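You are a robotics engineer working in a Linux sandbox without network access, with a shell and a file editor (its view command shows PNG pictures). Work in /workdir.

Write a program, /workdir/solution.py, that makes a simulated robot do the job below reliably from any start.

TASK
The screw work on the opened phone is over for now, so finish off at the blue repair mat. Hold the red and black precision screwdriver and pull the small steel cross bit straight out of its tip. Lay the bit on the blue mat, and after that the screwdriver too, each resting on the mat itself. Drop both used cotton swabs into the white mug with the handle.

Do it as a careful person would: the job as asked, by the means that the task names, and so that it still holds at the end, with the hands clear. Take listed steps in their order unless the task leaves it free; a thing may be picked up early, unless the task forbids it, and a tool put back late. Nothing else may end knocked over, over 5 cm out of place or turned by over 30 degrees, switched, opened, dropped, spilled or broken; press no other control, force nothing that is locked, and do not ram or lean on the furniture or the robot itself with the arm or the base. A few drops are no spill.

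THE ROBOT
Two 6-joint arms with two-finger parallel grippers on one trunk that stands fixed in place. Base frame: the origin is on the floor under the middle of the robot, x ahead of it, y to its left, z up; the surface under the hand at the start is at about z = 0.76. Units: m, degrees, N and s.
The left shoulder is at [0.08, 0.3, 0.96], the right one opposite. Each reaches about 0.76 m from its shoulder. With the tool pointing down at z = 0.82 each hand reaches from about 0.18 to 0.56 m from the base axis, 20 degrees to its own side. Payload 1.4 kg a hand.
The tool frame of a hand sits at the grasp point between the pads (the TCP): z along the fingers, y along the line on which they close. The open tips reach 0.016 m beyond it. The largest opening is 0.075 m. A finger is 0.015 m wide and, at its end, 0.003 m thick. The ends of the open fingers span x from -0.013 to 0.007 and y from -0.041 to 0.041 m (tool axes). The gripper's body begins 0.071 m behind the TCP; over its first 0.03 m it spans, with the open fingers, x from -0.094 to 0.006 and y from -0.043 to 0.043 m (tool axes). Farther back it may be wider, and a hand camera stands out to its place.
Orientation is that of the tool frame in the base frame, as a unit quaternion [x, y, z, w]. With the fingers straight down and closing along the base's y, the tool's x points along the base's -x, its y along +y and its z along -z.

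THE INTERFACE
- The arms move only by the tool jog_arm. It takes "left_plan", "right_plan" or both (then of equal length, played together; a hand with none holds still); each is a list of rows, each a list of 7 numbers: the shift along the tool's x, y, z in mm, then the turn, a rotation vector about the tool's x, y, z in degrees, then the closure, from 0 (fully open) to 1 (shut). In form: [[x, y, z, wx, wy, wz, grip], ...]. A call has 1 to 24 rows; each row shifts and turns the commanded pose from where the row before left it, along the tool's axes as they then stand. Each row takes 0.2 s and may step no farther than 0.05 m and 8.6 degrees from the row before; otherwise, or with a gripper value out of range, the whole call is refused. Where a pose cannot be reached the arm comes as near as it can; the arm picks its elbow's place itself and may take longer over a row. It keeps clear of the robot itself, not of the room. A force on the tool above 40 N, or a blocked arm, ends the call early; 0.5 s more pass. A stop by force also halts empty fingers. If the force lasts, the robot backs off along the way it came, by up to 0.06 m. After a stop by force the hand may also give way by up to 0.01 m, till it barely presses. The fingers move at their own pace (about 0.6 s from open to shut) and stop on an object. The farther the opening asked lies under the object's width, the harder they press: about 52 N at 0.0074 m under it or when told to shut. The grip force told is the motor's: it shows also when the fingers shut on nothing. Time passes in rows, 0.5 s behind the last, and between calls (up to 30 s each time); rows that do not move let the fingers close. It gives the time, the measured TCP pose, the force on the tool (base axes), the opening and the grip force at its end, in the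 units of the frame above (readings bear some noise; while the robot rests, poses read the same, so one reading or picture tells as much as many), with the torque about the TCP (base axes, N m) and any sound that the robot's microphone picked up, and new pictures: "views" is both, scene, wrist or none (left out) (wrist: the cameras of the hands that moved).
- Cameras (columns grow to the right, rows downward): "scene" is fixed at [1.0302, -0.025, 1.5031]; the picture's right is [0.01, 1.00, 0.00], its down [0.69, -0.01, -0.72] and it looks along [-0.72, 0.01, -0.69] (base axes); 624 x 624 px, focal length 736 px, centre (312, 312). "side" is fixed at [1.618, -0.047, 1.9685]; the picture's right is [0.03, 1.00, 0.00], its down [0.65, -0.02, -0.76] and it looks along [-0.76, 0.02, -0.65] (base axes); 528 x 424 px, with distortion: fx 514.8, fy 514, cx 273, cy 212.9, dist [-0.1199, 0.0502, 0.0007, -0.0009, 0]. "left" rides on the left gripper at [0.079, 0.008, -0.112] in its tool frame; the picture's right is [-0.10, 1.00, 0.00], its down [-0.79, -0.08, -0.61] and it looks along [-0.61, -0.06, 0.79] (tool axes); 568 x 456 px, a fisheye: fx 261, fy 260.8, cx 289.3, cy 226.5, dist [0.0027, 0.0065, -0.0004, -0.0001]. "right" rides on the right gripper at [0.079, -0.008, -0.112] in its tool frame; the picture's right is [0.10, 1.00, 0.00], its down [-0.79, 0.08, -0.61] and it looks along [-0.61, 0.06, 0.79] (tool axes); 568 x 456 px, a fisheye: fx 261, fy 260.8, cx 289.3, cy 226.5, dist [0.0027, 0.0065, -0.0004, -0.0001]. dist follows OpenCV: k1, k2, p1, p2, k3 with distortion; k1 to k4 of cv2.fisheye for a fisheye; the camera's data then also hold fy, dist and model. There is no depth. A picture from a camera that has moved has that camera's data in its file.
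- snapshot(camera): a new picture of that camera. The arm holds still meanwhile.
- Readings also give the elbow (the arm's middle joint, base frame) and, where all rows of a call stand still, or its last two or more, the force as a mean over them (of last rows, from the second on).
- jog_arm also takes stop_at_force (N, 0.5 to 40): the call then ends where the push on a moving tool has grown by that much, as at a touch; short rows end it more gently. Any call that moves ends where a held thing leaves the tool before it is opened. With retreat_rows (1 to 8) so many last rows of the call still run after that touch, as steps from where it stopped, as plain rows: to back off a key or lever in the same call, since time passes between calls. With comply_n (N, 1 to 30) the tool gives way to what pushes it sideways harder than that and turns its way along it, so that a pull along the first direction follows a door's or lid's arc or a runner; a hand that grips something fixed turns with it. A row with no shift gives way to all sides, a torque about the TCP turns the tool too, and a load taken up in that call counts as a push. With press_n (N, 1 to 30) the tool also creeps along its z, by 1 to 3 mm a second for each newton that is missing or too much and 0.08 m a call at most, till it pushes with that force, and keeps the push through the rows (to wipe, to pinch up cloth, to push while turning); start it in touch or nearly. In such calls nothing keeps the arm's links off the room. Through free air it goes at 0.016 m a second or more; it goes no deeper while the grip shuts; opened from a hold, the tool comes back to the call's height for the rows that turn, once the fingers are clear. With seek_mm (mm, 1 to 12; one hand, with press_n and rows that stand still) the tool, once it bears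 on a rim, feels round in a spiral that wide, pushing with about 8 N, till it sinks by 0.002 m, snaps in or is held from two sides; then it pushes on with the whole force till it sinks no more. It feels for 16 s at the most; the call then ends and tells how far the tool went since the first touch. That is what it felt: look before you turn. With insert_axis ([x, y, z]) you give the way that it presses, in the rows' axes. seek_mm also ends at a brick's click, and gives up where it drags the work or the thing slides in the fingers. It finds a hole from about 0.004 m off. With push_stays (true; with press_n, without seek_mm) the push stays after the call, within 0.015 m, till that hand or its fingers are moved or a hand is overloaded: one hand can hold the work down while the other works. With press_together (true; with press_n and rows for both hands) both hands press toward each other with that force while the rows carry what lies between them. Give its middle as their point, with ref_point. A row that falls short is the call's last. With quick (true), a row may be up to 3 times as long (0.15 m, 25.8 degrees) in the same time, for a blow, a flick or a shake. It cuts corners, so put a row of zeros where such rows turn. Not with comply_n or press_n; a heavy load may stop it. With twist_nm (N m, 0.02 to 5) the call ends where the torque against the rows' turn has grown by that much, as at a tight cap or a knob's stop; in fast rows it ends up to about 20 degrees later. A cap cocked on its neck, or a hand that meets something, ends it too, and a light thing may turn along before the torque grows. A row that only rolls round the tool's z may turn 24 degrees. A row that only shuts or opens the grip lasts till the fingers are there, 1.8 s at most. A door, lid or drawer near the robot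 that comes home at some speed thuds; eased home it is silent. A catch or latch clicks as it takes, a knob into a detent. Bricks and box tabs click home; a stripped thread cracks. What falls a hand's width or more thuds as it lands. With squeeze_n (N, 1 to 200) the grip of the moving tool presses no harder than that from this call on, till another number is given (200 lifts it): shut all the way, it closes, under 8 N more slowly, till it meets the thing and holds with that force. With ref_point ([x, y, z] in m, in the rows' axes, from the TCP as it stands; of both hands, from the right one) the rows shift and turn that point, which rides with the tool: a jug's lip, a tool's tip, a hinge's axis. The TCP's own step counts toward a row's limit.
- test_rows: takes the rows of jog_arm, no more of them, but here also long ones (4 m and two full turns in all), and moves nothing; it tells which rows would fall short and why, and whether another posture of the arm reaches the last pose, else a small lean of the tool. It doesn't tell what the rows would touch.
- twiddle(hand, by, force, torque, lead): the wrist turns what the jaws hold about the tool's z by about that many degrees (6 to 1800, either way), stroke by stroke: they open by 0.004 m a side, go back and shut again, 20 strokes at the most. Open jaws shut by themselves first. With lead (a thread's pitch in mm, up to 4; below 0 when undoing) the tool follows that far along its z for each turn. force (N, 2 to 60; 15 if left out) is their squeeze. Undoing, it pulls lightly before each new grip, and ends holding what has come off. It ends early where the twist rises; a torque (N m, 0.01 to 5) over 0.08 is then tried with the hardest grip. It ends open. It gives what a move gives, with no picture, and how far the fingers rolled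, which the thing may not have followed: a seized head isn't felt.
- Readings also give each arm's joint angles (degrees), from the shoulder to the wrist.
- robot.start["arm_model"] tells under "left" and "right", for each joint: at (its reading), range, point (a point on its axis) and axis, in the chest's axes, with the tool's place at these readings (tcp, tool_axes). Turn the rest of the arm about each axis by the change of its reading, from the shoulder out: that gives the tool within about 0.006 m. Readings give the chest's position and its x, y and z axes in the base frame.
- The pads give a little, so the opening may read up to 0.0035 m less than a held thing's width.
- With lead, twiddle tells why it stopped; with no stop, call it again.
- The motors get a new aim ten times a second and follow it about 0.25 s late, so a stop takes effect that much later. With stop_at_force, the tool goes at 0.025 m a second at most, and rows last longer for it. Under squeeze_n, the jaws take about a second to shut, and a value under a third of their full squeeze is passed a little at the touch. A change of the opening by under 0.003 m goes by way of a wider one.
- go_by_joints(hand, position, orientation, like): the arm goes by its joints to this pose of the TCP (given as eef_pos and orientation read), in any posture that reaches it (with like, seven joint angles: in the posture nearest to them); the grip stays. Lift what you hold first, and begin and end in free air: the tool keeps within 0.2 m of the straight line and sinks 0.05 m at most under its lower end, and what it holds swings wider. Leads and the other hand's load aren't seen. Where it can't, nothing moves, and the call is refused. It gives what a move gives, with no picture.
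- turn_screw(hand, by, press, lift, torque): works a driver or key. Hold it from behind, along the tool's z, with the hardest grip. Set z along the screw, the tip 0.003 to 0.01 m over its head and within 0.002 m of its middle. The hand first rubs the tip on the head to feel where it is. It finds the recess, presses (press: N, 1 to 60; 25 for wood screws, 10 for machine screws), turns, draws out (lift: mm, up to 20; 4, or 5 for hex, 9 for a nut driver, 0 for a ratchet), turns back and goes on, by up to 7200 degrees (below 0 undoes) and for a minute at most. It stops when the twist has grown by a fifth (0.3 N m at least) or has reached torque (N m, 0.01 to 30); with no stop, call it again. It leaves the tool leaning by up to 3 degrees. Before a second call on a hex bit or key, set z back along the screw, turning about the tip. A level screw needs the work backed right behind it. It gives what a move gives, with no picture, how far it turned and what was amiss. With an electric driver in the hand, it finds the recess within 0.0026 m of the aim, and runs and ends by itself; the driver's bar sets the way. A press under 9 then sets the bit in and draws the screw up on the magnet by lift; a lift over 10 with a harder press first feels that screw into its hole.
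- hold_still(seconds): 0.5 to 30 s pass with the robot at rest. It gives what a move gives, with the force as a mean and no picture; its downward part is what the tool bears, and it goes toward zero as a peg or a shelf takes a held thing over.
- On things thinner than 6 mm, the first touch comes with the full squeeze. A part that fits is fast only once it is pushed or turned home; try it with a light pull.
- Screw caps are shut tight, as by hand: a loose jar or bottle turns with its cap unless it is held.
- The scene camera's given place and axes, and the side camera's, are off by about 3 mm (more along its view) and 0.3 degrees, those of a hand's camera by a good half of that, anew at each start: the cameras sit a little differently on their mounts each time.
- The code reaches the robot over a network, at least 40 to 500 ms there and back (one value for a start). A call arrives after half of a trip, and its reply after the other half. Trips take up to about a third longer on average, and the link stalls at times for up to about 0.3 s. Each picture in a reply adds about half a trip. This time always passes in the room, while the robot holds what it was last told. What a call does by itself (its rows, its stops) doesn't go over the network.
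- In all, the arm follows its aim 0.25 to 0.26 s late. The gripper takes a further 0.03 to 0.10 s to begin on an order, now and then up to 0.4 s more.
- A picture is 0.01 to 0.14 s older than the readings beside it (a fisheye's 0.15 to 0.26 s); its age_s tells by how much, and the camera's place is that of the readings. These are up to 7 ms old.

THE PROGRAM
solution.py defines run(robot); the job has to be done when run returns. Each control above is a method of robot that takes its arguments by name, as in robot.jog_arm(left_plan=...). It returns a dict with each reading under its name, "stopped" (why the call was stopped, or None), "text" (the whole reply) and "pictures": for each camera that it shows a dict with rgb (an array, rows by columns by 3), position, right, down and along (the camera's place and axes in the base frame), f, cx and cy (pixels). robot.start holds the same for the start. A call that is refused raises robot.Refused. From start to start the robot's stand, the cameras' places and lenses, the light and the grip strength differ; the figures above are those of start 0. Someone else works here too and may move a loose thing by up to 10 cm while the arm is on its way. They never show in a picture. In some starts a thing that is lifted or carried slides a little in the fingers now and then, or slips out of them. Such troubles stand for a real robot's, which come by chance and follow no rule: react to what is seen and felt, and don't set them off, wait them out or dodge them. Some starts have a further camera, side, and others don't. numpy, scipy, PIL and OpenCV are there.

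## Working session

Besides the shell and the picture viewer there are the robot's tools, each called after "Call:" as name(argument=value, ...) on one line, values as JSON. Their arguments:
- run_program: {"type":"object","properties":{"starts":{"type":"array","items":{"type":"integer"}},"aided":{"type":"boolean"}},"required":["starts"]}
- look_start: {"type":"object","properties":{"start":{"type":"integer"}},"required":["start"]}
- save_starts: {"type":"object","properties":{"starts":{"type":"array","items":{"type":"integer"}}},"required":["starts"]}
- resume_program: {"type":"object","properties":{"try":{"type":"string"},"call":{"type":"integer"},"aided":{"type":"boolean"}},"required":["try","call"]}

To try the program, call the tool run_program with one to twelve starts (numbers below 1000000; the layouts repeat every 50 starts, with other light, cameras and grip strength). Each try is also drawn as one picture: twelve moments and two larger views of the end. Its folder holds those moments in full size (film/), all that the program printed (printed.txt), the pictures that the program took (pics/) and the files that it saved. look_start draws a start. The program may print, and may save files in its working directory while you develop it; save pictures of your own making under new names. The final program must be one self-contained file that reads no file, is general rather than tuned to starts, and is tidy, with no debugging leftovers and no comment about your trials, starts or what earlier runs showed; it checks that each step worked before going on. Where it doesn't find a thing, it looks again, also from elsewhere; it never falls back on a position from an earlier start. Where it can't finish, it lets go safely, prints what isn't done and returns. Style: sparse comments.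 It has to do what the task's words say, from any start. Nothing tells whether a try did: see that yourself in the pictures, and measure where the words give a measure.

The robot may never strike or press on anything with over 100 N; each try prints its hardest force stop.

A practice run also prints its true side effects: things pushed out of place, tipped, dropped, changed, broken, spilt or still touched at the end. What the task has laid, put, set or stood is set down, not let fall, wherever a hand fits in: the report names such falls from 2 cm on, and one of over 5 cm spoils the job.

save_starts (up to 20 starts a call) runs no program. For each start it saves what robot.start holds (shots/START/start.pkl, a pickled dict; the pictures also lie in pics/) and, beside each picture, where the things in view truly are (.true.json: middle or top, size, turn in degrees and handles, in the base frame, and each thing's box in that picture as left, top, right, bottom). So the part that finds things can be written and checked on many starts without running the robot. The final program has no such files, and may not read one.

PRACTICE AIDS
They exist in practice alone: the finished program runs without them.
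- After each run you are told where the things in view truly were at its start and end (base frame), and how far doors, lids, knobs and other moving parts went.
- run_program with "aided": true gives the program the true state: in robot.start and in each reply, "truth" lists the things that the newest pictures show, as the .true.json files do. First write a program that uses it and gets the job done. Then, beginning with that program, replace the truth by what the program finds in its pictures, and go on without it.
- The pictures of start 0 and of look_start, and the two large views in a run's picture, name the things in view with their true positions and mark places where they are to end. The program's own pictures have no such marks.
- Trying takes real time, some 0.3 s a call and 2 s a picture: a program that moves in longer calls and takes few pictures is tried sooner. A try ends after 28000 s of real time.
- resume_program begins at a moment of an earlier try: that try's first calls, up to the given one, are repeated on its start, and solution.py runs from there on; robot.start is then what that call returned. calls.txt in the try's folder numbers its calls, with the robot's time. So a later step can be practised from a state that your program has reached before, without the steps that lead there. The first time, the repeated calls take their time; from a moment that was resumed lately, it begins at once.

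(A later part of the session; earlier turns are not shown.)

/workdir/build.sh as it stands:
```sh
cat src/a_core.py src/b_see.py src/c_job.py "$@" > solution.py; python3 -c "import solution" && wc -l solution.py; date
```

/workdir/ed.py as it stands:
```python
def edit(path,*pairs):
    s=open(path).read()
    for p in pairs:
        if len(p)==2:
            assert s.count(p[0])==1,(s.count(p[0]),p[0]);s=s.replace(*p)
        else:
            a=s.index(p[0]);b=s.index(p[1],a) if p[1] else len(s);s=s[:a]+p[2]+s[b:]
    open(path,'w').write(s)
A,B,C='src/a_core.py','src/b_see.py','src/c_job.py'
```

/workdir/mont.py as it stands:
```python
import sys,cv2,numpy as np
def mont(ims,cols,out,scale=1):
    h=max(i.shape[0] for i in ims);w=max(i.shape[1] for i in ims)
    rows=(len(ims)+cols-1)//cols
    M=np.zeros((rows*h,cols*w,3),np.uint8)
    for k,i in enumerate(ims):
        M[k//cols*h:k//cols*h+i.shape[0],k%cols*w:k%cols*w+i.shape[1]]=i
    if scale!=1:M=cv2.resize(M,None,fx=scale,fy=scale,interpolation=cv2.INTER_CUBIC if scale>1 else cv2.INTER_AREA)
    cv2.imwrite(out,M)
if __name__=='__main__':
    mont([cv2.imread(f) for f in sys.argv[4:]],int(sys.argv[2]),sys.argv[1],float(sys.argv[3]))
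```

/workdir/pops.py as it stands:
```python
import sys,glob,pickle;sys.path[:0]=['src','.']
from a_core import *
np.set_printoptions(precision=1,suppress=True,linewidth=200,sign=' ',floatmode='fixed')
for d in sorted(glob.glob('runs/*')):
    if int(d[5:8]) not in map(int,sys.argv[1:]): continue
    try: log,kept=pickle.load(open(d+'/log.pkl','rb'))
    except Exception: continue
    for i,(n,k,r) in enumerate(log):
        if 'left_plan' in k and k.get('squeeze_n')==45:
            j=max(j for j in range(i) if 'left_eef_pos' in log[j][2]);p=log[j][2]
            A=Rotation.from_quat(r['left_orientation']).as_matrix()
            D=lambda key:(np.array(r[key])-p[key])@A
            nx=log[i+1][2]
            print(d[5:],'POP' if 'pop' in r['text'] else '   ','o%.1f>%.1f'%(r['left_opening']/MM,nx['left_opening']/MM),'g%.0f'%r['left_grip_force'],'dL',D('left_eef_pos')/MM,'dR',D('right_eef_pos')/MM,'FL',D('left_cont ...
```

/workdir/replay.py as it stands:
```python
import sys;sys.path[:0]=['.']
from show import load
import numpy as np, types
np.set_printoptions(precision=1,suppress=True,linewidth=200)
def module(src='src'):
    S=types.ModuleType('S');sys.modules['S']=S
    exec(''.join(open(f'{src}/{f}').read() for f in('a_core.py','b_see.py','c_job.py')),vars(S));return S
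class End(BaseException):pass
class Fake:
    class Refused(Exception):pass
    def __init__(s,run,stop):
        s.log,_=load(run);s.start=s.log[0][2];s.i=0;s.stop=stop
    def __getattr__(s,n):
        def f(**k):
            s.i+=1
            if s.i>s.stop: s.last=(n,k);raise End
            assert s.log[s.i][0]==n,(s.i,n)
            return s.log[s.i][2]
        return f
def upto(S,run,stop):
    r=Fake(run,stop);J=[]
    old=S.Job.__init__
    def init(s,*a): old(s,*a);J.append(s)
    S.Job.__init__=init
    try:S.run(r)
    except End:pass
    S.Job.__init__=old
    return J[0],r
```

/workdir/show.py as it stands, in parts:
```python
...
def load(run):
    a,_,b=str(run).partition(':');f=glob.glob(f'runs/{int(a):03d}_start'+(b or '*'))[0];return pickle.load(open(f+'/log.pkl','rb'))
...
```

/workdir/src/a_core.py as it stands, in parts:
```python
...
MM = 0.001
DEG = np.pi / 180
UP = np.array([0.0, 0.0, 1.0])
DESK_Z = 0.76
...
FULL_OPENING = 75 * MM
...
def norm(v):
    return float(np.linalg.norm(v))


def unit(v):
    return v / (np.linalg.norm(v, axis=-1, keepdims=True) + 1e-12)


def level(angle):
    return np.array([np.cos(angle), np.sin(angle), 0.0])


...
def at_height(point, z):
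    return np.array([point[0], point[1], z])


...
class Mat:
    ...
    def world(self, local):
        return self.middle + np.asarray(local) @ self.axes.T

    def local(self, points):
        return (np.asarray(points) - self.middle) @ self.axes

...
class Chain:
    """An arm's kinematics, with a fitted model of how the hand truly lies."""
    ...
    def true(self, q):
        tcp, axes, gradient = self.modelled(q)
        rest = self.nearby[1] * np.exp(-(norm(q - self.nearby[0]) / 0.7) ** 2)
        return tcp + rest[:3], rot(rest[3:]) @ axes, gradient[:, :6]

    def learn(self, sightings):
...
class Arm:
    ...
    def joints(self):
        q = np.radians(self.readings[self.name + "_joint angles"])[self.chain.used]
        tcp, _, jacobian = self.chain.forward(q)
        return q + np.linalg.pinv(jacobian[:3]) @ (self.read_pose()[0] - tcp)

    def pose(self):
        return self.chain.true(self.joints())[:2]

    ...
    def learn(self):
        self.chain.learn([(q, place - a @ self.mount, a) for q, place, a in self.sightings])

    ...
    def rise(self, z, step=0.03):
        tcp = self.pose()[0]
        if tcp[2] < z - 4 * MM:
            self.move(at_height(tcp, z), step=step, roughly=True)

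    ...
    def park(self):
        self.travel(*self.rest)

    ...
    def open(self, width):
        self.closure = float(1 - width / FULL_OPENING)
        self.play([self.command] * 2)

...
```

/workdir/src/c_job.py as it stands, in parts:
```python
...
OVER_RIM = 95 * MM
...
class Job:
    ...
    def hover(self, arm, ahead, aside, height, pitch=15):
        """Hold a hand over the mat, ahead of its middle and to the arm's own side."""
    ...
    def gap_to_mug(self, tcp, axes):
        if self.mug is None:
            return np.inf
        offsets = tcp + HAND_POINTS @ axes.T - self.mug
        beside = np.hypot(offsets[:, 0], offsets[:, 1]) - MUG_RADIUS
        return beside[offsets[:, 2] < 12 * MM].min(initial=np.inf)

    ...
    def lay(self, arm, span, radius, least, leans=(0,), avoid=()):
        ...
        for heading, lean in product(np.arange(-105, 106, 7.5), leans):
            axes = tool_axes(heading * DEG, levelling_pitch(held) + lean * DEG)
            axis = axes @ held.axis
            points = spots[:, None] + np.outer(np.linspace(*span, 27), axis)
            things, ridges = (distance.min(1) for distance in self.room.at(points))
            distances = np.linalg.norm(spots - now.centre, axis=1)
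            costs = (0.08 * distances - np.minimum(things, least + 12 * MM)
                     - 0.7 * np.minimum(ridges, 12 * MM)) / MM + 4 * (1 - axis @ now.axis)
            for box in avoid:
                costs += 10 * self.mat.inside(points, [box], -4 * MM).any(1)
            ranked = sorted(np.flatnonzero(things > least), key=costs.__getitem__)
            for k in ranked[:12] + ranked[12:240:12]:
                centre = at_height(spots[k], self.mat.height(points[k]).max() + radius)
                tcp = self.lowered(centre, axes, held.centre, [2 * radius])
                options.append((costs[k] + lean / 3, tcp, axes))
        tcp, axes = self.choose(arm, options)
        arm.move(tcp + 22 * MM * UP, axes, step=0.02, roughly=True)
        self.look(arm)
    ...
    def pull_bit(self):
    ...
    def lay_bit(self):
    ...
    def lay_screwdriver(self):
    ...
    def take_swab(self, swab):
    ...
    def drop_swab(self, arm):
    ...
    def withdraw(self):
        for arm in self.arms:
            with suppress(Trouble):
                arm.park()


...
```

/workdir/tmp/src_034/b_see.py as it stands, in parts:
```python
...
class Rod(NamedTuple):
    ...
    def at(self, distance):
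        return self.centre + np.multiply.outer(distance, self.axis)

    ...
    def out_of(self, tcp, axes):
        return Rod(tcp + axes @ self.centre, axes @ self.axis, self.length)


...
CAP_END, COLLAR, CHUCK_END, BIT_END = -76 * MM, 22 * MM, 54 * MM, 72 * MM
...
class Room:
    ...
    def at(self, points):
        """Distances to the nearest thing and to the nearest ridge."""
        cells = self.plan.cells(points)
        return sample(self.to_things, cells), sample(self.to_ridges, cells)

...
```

Call:
run_program(starts=[388421,811424,216])

```text
start 388421: the program ran to its end; ended at 219 s after 132 calls; force stops 0; side effects: none; picture: runs/037_start388421/film.png
truly, at the start (base frame, m): precision screwdriver middle [0.327, -0.166, 0.772], turned 10.0 degrees; silicone repair mat middle [0.468, 0.078, 0.763], turned -90.0 degrees; used cotton swab middle [0.509, 0.087, 0.765], turned -69.0 degrees; mug middle [0.708, 0.054, 0.808], turned -90.0 degrees; used cotton swab middle [0.47, 0.149, 0.765], turned 147.0 degrees; pry pick middle [0.41, 0.398, 0.855], turned -80.0 degrees; plastic spacer frame middle [0.445, 0.388, 0.857], turned -100.0 degrees; foam pad case lid middle [0.428, 0.395, 0.851], turned to -0.0 degrees (shut 0.0, open 170.0); black foam pad middle [0.428, 0.395, 0.837], turned -109.0 degrees; foam pad case middle [0.428, 0.395, 0.84], turned -109.0 degrees; pry pick case lid middle [0.432, 0.411, 0.873], turned to -0.0 degrees (shut 0.0, open 170.0); pry pick case middle [0.432, 0.411, 0.862], turned -109.0 degrees; thin black cable middle [0.373, -0.25, 0.763]; cracker middle [0.471, -0.365, 0.789], turned -133.0 degrees; cracker middle [0.47, -0.362, 0.784], turned -129.0 degrees; plate middle [0.447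, -0.368, 0.774], turned -90.0 degrees
truly, at the end (base frame, m): precision screwdriver middle [0.433, -0.112, 0.774], turned 88.0 degrees; silicone repair mat middle [0.468, 0.078, 0.763], turned -90.0 degrees; used cotton swab middle [0.714, 0.063, 0.797], turned -23.0 degrees; mug middle [0.708, 0.054, 0.808], turned -90.0 degrees; used cotton swab middle [0.704, 0.066, 0.796], turned 163.0 degrees; plastic spacer frame middle [0.445, 0.388, 0.857], turned -100.0 degrees; pry pick middle [0.41, 0.398, 0.855], turned -80.0 degrees; pry pick case lid middle [0.432, 0.411, 0.873], turned to -0.0 degrees (shut 0.0, open 170.0); foam pad case lid middle [0.428, 0.395, 0.851], turned to -0.0 degrees (shut 0.0, open 170.0); pry pick case middle [0.432, 0.411, 0.862], turned -109.0 degrees; black foam pad middle [0.428, 0.395, 0.837], turned -109.0 degrees; foam pad case middle [0.428, 0.395, 0.84], turned -109.0 degrees; pry pick middle [0.415, 0.437, 0.855], turned 60.0 degrees; pry pick middle [0.462, 0.439, 0.855], turned -10.0 degrees; multimeter box lid middle [0.398, 0.439, 0.83], turned to -0.0 degrees (shut 0.0, open 150.0); cracker middle [0.471, -0.365, 0.789], turned -133.0 degrees
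truly, parts that move: foam pad case lid turns from 0 (shut) to 170 (open) degrees: -0 at the start, -0 to -0 on the way, -0 at the end; pry pick case lid turns from 0 (shut) to 170 (open) degrees: -0 at the start, -0 to -0 on the way, -0 at the end; multimeter box lid turns from 0 (shut) to 150 (open) degrees: -0 at the start, -0 to -0 on the way, -0 at the end; tweezer leaf turns from 3 (shut) to 0 (open) degrees: 3.2 at the start, 3.2 to 3.2 on the way, 3.2 at the end; screwdriver swivel cap turns from 0 (shut) to 360 (open) degrees: 0 at the start, -0.5 to 0 on the way, -0.5 at the end; battery plug turns from 0 (shut) to 80 (open) degrees: -0 at the start, -0 to -0 on the way, -0 at the end; new battery plug turns from 0 (shut) to 80 (open) degrees: 80 at the start, 80 to 80 on the way, 80 at the end
The job is done.

start 811424: the program ran to its end; ended at 201 s after 130 calls; force stops 0; side effects: none; picture: runs/037_start811424/film.png
truly, at the start (base frame, m): precision screwdriver middle [0.277, -0.166, 0.772], turned 10.0 degrees; silicone repair mat middle [0.418, 0.078, 0.763], turned -90.0 degrees; used cotton swab middle [0.459, 0.087, 0.765], turned -69.0 degrees; mug middle [0.658, 0.054, 0.808], turned -90.0 degrees; used cotton swab middle [0.42, 0.149, 0.765], turned 147.0 degrees; pry pick middle [0.36, 0.398, 0.855], turned -80.0 degrees; wrapper scrap middle [0.439, -0.35, 0.791], turned -131.0 degrees; cracker middle [0.421, -0.365, 0.789], turned -133.0 degrees; cracker middle [0.42, -0.362, 0.784], turned -129.0 degrees; cracker middle [0.42, -0.36, 0.78], turned -131.0 degrees; foam pad case lid middle [0.378, 0.395, 0.851], turned to -0.0 degrees (shut 0.0, open 170.0); cracker middle [0.419, -0.357, 0.775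], turned -134.0 degrees; cracker middle [0.419, -0.355, 0.771], turned -131.0 degrees; plastic spacer frame middle [0.395, 0.388, 0.857], turned -100.0 degrees; black foam pad middle [0.378, 0.395, 0.837], turned -109.0 degrees; foam pad case middle [0.378, 0.395, 0.84], turned -109.0 degrees
truly, at the end (base frame, m): precision screwdriver middle [0.393, -0.075, 0.771], turned 90.0 degrees; silicone repair mat middle [0.418, 0.078, 0.763], turned -90.0 degrees; used cotton swab middle [0.666, 0.062, 0.799], turned -25.0 degrees; mug middle [0.658, 0.054, 0.808], turned -90.0 degrees; used cotton swab middle [0.658, 0.069, 0.788], turned 174.0 degrees; pry pick middle [0.36, 0.398, 0.855], turned -80.0 degrees; foam pad case lid middle [0.378, 0.395, 0.851], turned to -0.0 degrees (shut 0.0, open 170.0); plastic spacer frame middle [0.395, 0.388, 0.857], turned -100.0 degrees; pry pick case lid middle [0.382, 0.411, 0.873], turned to -0.0 degrees (shut 0.0, open 170.0); pry pick case middle [0.382, 0.411, 0.862], turned -109.0 degrees; black foam pad middle [0.378, 0.395, 0.837], turned -109.0 degrees; foam pad case middle [0.378, 0.395, 0.84], turned -109.0 degrees; wrapper scrap middle [0.439, -0.35, 0.791], turned -131.0 degrees; cracker middle [0.421, -0.365, 0.789], turned -133.0 degrees; pry pick middle [0.365, 0.437, 0.855], turned 60.0 degrees; cracker middle [0.42, -0.362, 0.784], turned -129.0 degrees
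truly, parts that move: foam pad case lid turns from 0 (shut) to 170 (open) degrees: -0 at the start, -0 to -0 on the way, -0 at the end; pry pick case lid turns from 0 (shut) to 170 (open) degrees: -0 at the start, -0 to -0 on the way, -0 at the end; tweezer leaf turns from 3 (shut) to 0 (open) degrees: 3.2 at the start, 3.2 to 3.2 on the way, 3.2 at the end; screwdriver swivel cap turns from 0 (shut) to 360 (open) degrees: 0 at the start, -7.1 to 0 on the way, -0.6 at the end; battery plug turns from 0 (shut) to 80 (open) degrees: -0 at the start, -0 to -0 on the way, -0 at the end; new battery plug turns from 0 (shut) to 80 (open) degrees: 80 at the start, 80 to 80 on the way, 80 at the end
The job is done.

start 216: the program ran to its end; ended at 291 s after 137 calls; force stops 0; side effects: none; picture: runs/037_start216/film.png
truly, at the start (base frame, m): precision screwdriver middle [0.327, -0.166, 0.772], turned 10.0 degrees; silicone repair mat middle [0.468, 0.078, 0.763], turned -90.0 degrees; used cotton swab middle [0.509, 0.087, 0.765], turned -69.0 degrees; mug middle [0.708, 0.054, 0.808], turned -90.0 degrees; used cotton swab middle [0.47, 0.149, 0.765], turned 147.0 degrees; plastic spacer frame middle [0.445, 0.388, 0.857], turned -100.0 degrees; pry pick middle [0.41, 0.398, 0.855], turned -80.0 degrees; foam pad case lid middle [0.428, 0.395, 0.851], turned to -0.0 degrees (shut 0.0, open 170.0); black foam pad middle [0.428, 0.395, 0.837], turned -109.0 degrees; foam pad case middle [0.428, 0.395, 0.84], turned -109.0 degrees; pry pick case lid middle [0.432, 0.411, 0.873], turned to -0.0 degrees (shut 0.0, open 170.0); pry pick case middle [0.432, 0.411, 0.862], turned -109.0 degrees; cracker middle [0.471, -0.365, 0.789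], turned -133.0 degrees; thin black cable middle [0.373, -0.25, 0.763]; cracker middle [0.47, -0.362, 0.784], turned -129.0 degrees; plate middle [0.447, -0.368, 0.774], turned -90.0 degrees
truly, at the end (base frame, m): precision screwdriver middle [0.442, -0.081, 0.771], turned 91.0 degrees; silicone repair mat middle [0.468, 0.078, 0.763], turned -90.0 degrees; used cotton swab middle [0.72, 0.066, 0.8], turned -29.0 degrees; mug middle [0.708, 0.054, 0.808], turned -90.0 degrees; used cotton swab middle [0.715, 0.062, 0.799], turned 151.0 degrees; pry pick middle [0.41, 0.398, 0.855], turned -80.0 degrees; plastic spacer frame middle [0.445, 0.388, 0.857], turned -100.0 degrees; pry pick case lid middle [0.432, 0.411, 0.873], turned to -0.0 degrees (shut 0.0, open 170.0); foam pad case lid middle [0.428, 0.395, 0.851], turned to -0.0 degrees (shut 0.0, open 170.0); pry pick case middle [0.432, 0.411, 0.862], turned -109.0 degrees; black foam pad middle [0.428, 0.395, 0.837], turned -109.0 degrees; foam pad case middle [0.428, 0.395, 0.84], turned -109.0 degrees; pry pick middle [0.415, 0.437, 0.855], turned 60.0 degrees; pry pick middle [0.462, 0.439, 0.855], turned -10.0 degrees; multimeter box lid middle [0.398, 0.439, 0.83], turned to -0.0 degrees (shut 0.0, open 150.0); cracker middle [0.471, -0.365, 0.789], turned -133.0 degrees
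truly, parts that move: foam pad case lid turns from 0 (shut) to 170 (open) degrees: -0 at the start, -0 to -0 on the way, -0 at the end; pry pick case lid turns from 0 (shut) to 170 (open) degrees: -0 at the start, -0 to -0 on the way, -0 at the end; multimeter box lid turns from 0 (shut) to 150 (open) degrees: -0 at the start, -0 to -0 on the way, -0 at the end; tweezer leaf turns from 3 (shut) to 0 (open) degrees: 3.2 at the start, 3.2 to 3.2 on the way, 3.2 at the end; screwdriver swivel cap turns from 0 (shut) to 360 (open) degrees: 0 at the start, -2.3 to 0 on the way, -0 at the end; battery plug turns from 0 (shut) to 80 (open) degrees: -0 at the start, -0 to -0 on the way, -0 at the end; new battery plug turns from 0 (shut) to 80 (open) degrees: 80 at the start, 80 to 80 on the way, 80 at the end
The job is done.
```

```bash
cd /workdir && python3 pops.py 37; for s in 811424 216; do grep "look left" runs/037_start$s/dbg.txt | sed 's/.*mount//' | sed -n '3,7p;$p' | tr '\n' ' '; echo; done; awk -F'[][]' '$2>=24 && $2<=72' runs/037_start388421/dbg.txt | grep "move right\|LAY\|FIND\|SEE" | cut -c1-130; python3 - <<'E'
import sys,glob,cv2;sys.path[:0]=['/workdir']
from mont import mont
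from show import load
log,kept=load('37:388421')
i=max(c for c,n,o in kept if o[0]=='right')
mont([cv2.imread(sorted(glob.glob('runs/037_start388421/film/*'))[-1])[150:400,150:450],log[i][2]['pictures']['right']['rgb'][30:280,130:430,::-1]],2,'tmp/a.png',1.8)
E
```

```text
037_start216     o3.0>3.1 g54 dL [ 0.0  0.7 -0.6] dR [ 0.2  0.0 -0.1] FL [ 3.3 -0.6 -1.3] FR [ 0.7 -0.7 -0.2]
037_start388421     o3.1>3.1 g53 dL [-0.4 -0.9  0.8] dR [ 0.1 -0.0 -0.0] FL [-5.9 -0.3  3.3] FR [-1.1  0.3  1.3]
037_start811424     o2.9>2.9 g60 dL [-0.3  0.3 -0.3] dR [ 0.0  0.1 -0.1] FL [ 1.4 -0.4  1.6] FR [-1.0  0.6  0.7]
 (0.4 -1.0 0.2) 2  (0.4 -1.0 0.2) 2  (0.3 0.4 0.2) 2  (0.3 0.4 0.3) 2  (0.3 0.4 0.3) 2  (0.3 0.2 0.3) 7 
 (-0.4 -0.1 -0.3) 2  (-0.4 -0.1 -0.3) 2  (-0.4 -0.1 -0.3) 2  (-0.4 -0.1 -0.3) 2  (-0.4 -0.0 -0.3) 2  (-0.4 -0.1 -0.4) 7 
[24] move right (-140.9 -259.0 27.1) err (2.7 0.3 2.3) F3 q [ 15  22 126  37  90 102] t 37.4
[25] move right (-121.8 -223.8 42.1) err (1.3 -1.3 0.4) F2 q [ 20  25 118  42  90 107] t 39.5
[26] move right (43.7 -182.4 42.2) err (-0.1 -0.8 -2.7) F2 q [10 55 76 33 56 31] t 44.1
[30] SEE_HELD_SCREWDRIVER Rod((31.8 -176.4 34.5) h165 s-0 L0) False
[33] SEE_HELD_SCREWDRIVER Rod((31.3 -176.6 34.8) h165 s0 L0) False
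[38] SEE_HELD_SCREWDRIVER Rod((32.3 -177.0 34.8) h165 s1 L0) False
[43] SEE_HELD_SCREWDRIVER Rod((27.7 -171.5 35.2) h165 s-0 L0) True
[44] move right (39.5 -254.4 42.0) err (1.0 -0.9 -0.9) F2 q [ 1 55 75 40 53 21] t 68.1
[52] LAY Rod((-106.5 -93.9 13.5) h-178 s-0 L28)
[53] FIND_BIT Rod((-105.0 -94.0 5.0) h-1 s0 L32)
[53] LAY_BIT None
[57] SEE_HELD_SCREWDRIVER Rod((30.5 -247.0 33.8) h165 s-0 L0) True
[60] move right (-20.9 -190.2 46.9) err (0.7 1.9 2.3) F1 q [23 57 60 67 90 22] t 96.3
[62] move right (-20.9 -190.2 30.9) err (-0.2 -0.2 -1.7) F1 q [23 59 61 65 90 22] t 98.7
[63] move right (-20.9 -190.2 23.9) err (0.2 0.4 0.6) F4 q [23 59 61 64 90 22] t 100.6
[66] move right (-20.6 -189.9 39.9) err (0.1 1.3 -1.2) F2 q [23 58 60 67 90 22] t 105.4
[67] move right (-20.5 -188.5 79.9) err (-1.3 0.1 -2.5) F6 q [23 56 54 75 90 22] t 107.5
[67] LAY Rod((-33.9 -189.6 14.2) h180 s0 L0)
[68] LAY_SCREWDRIVER None
[69] move right (-21.7 -189.0 184.8) err (-0.7 -0.2 -0.6) F4 q [23 46 48 83 89 21] t 110.5
[70] move right (-70.4 -375.3 184.8) err (1.2 1.1 -0.6) F2 q [ 1 30 76 80 90  0] t 114
```

View /workdir/tmp/a.png

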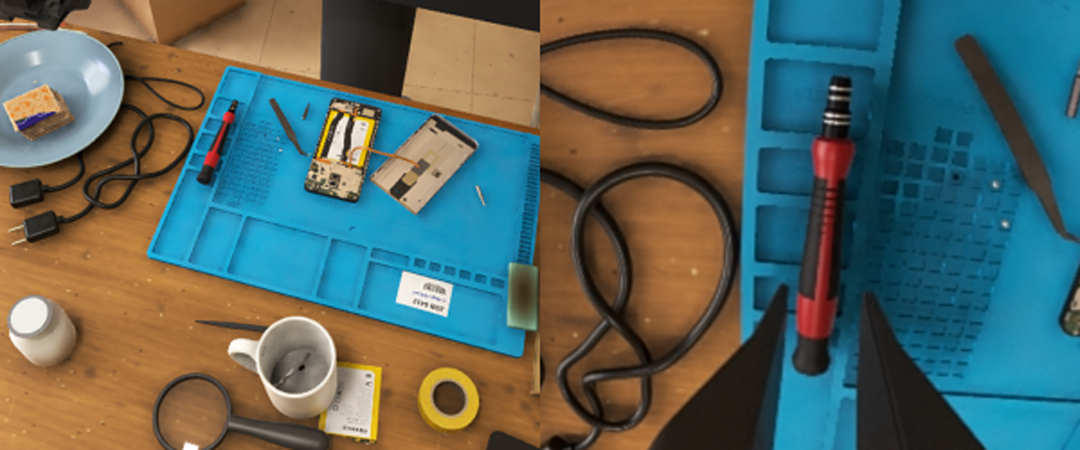

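```bash
cd /workdir && python3 - <<'E'
from ed import *
edit(C,('''            for box in avoid:
''','''            costs += 12 * (ridges < 3 * MM)
            for box in avoid:
'''))
E
cat > mc_prep.py <<'E'
import glob,pickle
from replay import *
S=module();E={'left':{},'right':{}}
for d in sorted(glob.glob('runs/*')):
    if int(d[5:8]) not in (15,22,23,28,29,33,34,37): continue
    log,kept=pickle.load(open(d+'/log.pkl','rb'));rd=dict(log[0][2])
    arms={n:S.Arm(None,n,rd) for n in E};sight={n:[] for n in E};i=0
    for c,_,o in kept:
        while i<c:
            i+=1
            if 'left_eef_pos' in log[i][2]: rd.update(log[i][2])
        if o[5]: sight[o[0]].append((arms[o[0]].joints(),*o[3]))
    for n in E: arms[n].chain.learn(sight[n]);E[n][d[9:]]=arms[n].chain.errors
E={n:np.array(list(v.values())) for n,v in E.items()}
for n in E: print(n,len(E[n]),(E[n].mean(0)/S.Chain.ERROR_SD),(E[n].std(0)/S.Chain.ERROR_SD),sep='\n')
pickle.dump(E,open('tmp/errs.pkl','wb'))
E
python3 mc_prep.py; nproc
cat > mc.py <<'E'
import os;os.environ['OMP_NUM_THREADS']=os.environ['OPENBLAS_NUM_THREADS']='1'
import pickle,copy,sys,time,traceback
from multiprocessing import Pool
from replay import *
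S=module();globals().update({k:v for k,v in vars(S).items() if k[0]!='_'});cv2.setNumThreads(0)
E=pickle.load(open('tmp/errs.pkl','rb'))
N,SCALE=int(sys.argv[1]),float(sys.argv[2])
JS=[]
for s in (306,302,303,304,305):
    J,r=upto(S,f'34:{s}',11);J.robot=J.left.robot=J.right.robot=None;J.left.readings.pop('pictures',0);J.fixed={}
    for a in J.arms: a.q=a.joints()
    JS.append(J)
Arm.joints=lambda s:s.q
def follow(s,path,learn):
    s.q=path[-1];s.trace+=[s.chain.true(q)[:2] for q in path[1:]]
Arm.follow=follow;Arm.settle=lambda *a:None
def _open(s,w): s.closure=1-w/FULL_OPENING;s.readings[s.name+'_opening']=w
def _shut(s,f): s.closure=1;s.readings[s.name+'_opening']=15*MM if (s.name,f)==('right',45) else 3*MM;s.grips.append(s.pose())
Arm.open,Arm.shut=_open,_shut
Job.look=lambda s,a:None;Job.look_from_afar=lambda s:[None];Job.swabs_in=lambda s,*a:[]
Job.track_screwdriver=Job.track_thin=lambda s,v,r:r
Job.see_held_screwdriver=lambda s:(s.held[s.right].out_of(*s.right.pose()),False)
Job.see_mug=lambda s,a:0;Job.find_bit=lambda s:s.bit
def one(seed):
    rng=np.random.default_rng(seed);J=copy.deepcopy(JS[seed%5]);o=dict(seed=seed,err=None);t=time.process_time()
    for a in J.arms:
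        e=E[a.name];a.chain.errors=rng.multivariate_normal(e.mean(0),np.cov(e.T)*SCALE**2);a.chain.nearby=a.q,np.zeros(6);a.trace=[];a.grips=[]
    W=lambda x,y,z:at_height(J.mat.world([x*MM,y*MM,0]),DESK_Z+z*MM);L=lambda p:J.mat.local(p)[:2]/MM
    tilt=lambda p:np.arccos(-p[1][2,2].clip(-1,1))/DEG
    try:
        S.find_screwdriver=lambda *a,**k:Rod(W(-142,-243,12),unit(level(92*DEG)+.035*UP))
        J.pull_bit();o['handle']=tilt(J.right.grips[0]);o['meet']=L(J.left.grips[0][0]);o['drawn']=norm(J.left.pose()[0]-J.left.grips[0][0])/MM
        J.lay_bit();o['bit']=L(J.bit.centre)
        def f(v,c,*a):
            r=J.held[J.right].out_of(*J.right.pose());r=Rod(c,r.axis);o['sd']=np.r_[L(c),[x.min()/MM for x in J.room.at(r.at(np.linspace(CAP_END,CHUCK_END,40)))]];return r
        S.find_screwdriver=f
        J.lay_screwdriver();J.right.park()
        for n,sw in (('A',Rod(W(41,7.5,5),level(-70*DEG),76*MM)),('B',Rod(W(15.5,62,5),level(-35*DEG),52*MM))):
            J.hover(J.left,0.02,0.11,0.13);arm=J.take_swab(sw);o['grip'+n]=np.r_[tilt(arm.grips[-1]),(arm.grips[-1][0]-sw.centre)@sw.axis/MM,arm is J.right]
            J.drop_swab(arm);h=J.held[arm].out_of(*arm.pose());o['drop'+n]=np.r_[np.arcsin(abs(h.axis[2]))/DEG,norm((h.centre-J.mug)[:2])/MM];arm.rise(J.mug[2]+OVER_RIM)
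        J.hover(J.left,0.02,0.11,0.13);J.hover(J.left,0.12,0.06,0.17,30);J.withdraw()
        o['mug']=min(J.gap_to_mug(*p) for a in J.arms for p in a.trace)/MM
    except Exception as e:
        o['err']=str(e)+' @'+'>'.join(f.name for f in traceback.extract_tb(e.__traceback__)[1:])
    o['cpu']=time.process_time()-t
    return o
if __name__=='__main__':
    R=Pool(min(8,os.cpu_count())).map(one,range(N),1);pickle.dump(R,open('tmp/mc.pkl','wb'))
    for o in [o for o in R if o['err']][:15]: print(o['seed'],o['err'])
    print('errors',sum(bool(o['err']) for o in R),'of',N)
    for k in 'handle meet drawn bit sd gripA gripB dropA dropB mug cpu'.split():
        print(k,*np.percentile([o[k] for o in R if k in o],[0,3,50,97,100],axis=0))
E
time timeout 550 python3 mc.py 100 1.4
```

```text
left
62
[-0.  -0.9  0.3  0.3 -0.1 -0.  -1.3  0.2 -0.7 -1.   0.2 -0.  -0.1 -0.6 -0.1  0.1]
[0.3 0.3 0.3 0.7 0.4 0.7 0.4 0.4 0.3 0.5 0.4 0.2 0.1 0.4 0.4 0.3]
right
62
[-0.1 -0.6  0.1  0.3 -0.1 -0.  -0.5 -0.6 -0.8 -0.3  0.2 -0.1 -0.1  0.2  0.1 -0.5]
[0.4 0.3 0.3 0.9 0.4 0.7 0.3 0.6 0.4 0.4 0.5 0.2 0.1 0.3 0.3 0.5]
2
errors 0 of 100
handle 0.0 0.0 7.660173228965023e-06 0.00023607945407790601 0.0003999708565964611
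meet [  -0.7 -143.7] [  17.4 -131.8] [ 31.  -95.7] [ 72.5 -53.7] [ 72.5 -53.7]
drawn 33.99999867138672 33.99999905858344 34.00000002657265 34.00001059621652 34.00001295237631
bit [  -4.7 -100. ] [  -4.7 -100. ] [  3.1 -94. ] [ 38. -58.] [ 44. -40.]
sd [ -35.3 -165.7   20.5    6. ] [ -35.3 -160.    22.6    8. ] [ -28.  -160.    25.6   12. ] [ -22.  -142.    28.3   12. ] [ -22.  -142.    28.3   12. ]
gripA [  0.  -31.7   0. ] [  0.  -29.4   0. ] [  0. -27.   0.] [ 12. -27.   0.] [ 20. -27.   0.]
gripB [ 0.  15.3  0. ] [ 0. 16.  0.] [ 0. 16.  0.] [12.  16.6  0. ] [20.  16.6  0. ]
dropA [60.  0.] [78.  0.] [78.  0.] [78.  0.] [78.  0.]
dropB [70.  0.] [78.  0.] [78.  0.] [78.  0.] [78.  0.]
mug 40.01515628700578 40.01532030107481 68.57004199203892 71.39076161307784 71.39076700035699
cpu 2.6945515909999926 2.8093675892400007 3.092636819500001 3.78737148187 4.392688072000002
real	2m48.077s
user	5m23.832s
sys	0m0.455s
```

```bash
cd /workdir && sed -i 's/JS\[seed%5\]/JS[[0,1,0,2,0,3,0,4][seed%8]]/; s/default_rng(seed)/default_rng(seed+1000)/' mc.py && timeout 570 python3 mc.py 260 2.2
```

```text
errors 0 of 260
handle 0.0 0.0 1.4626709648202383e-05 0.0005260639017519558 7.998828087467442
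meet [ -54.9 -167.2] [ -36.8 -155.4] [ 23.7 -95.8] [ 72.5 -53.7] [ 72.5 -53.7]
drawn 33.99994643819837 33.99999754235752 34.0000001028753 34.0000188964272 34.00004570544262
bit [-112.8 -100. ] [-106.7 -100. ] [  1.3 -94. ] [ 38. -52.] [ 44. -40.]
sd [ -83.3 -195.5   13.5    0. ] [ -53.3 -165.7   20.5    5.9] [ -28.  -159.8   25.6   11. ] [ -22.  -142.    28.3   12. ] [ -22.  -142.    28.3   12. ]
gripA [  0.  -34.4   0. ] [  0.  -31.7   0. ] [  0. -27.   0.] [ 20. -27.   0.] [ 30. -27.   0.]
gripB [ 0.  15.3  0. ] [ 0. 16.  0.] [ 0. 16.  0.] [12.  16.6  0. ] [20.  16.6  0. ]
dropA [60.  0.] [70.  0.] [78.  0.] [78.  0.] [78.  0.]
dropB [60.  0.] [70.  0.] [78.  0.] [78.  0.] [78.  0.]
mug 40.01513956066529 40.0153039929643 68.57008684341258 71.39076378267609 71.39076713963193
cpu 2.424648096999995 2.7005751890599976 3.155251080999987 4.558098655710015 6.741453559000007
```

```bash
cd /workdir && cp -r src tmp/src_038 && sh build.sh && awk 'length>100' solution.py | wc -l && md5sum solution.py && cat > endpics.py <<'E'
import sys,glob,cv2
from mont import mont
ims=[]
for d in sorted(glob.glob('runs/%03d_*'%int(sys.argv[1]))):
    im=cv2.imread(sorted(glob.glob(d+'/film/*'))[-1])[160:400,150:470].copy()
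    cv2.putText(im,d[14:],(2,12),0,.4,(0,255,0));ims.append(im)
mont(ims,4,'tmp/a.png',1.25)
E
```

```text
1511 solution.py
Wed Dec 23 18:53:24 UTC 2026
0
940524af3aabd7caabbe99422fbbb84b  solution.py
```

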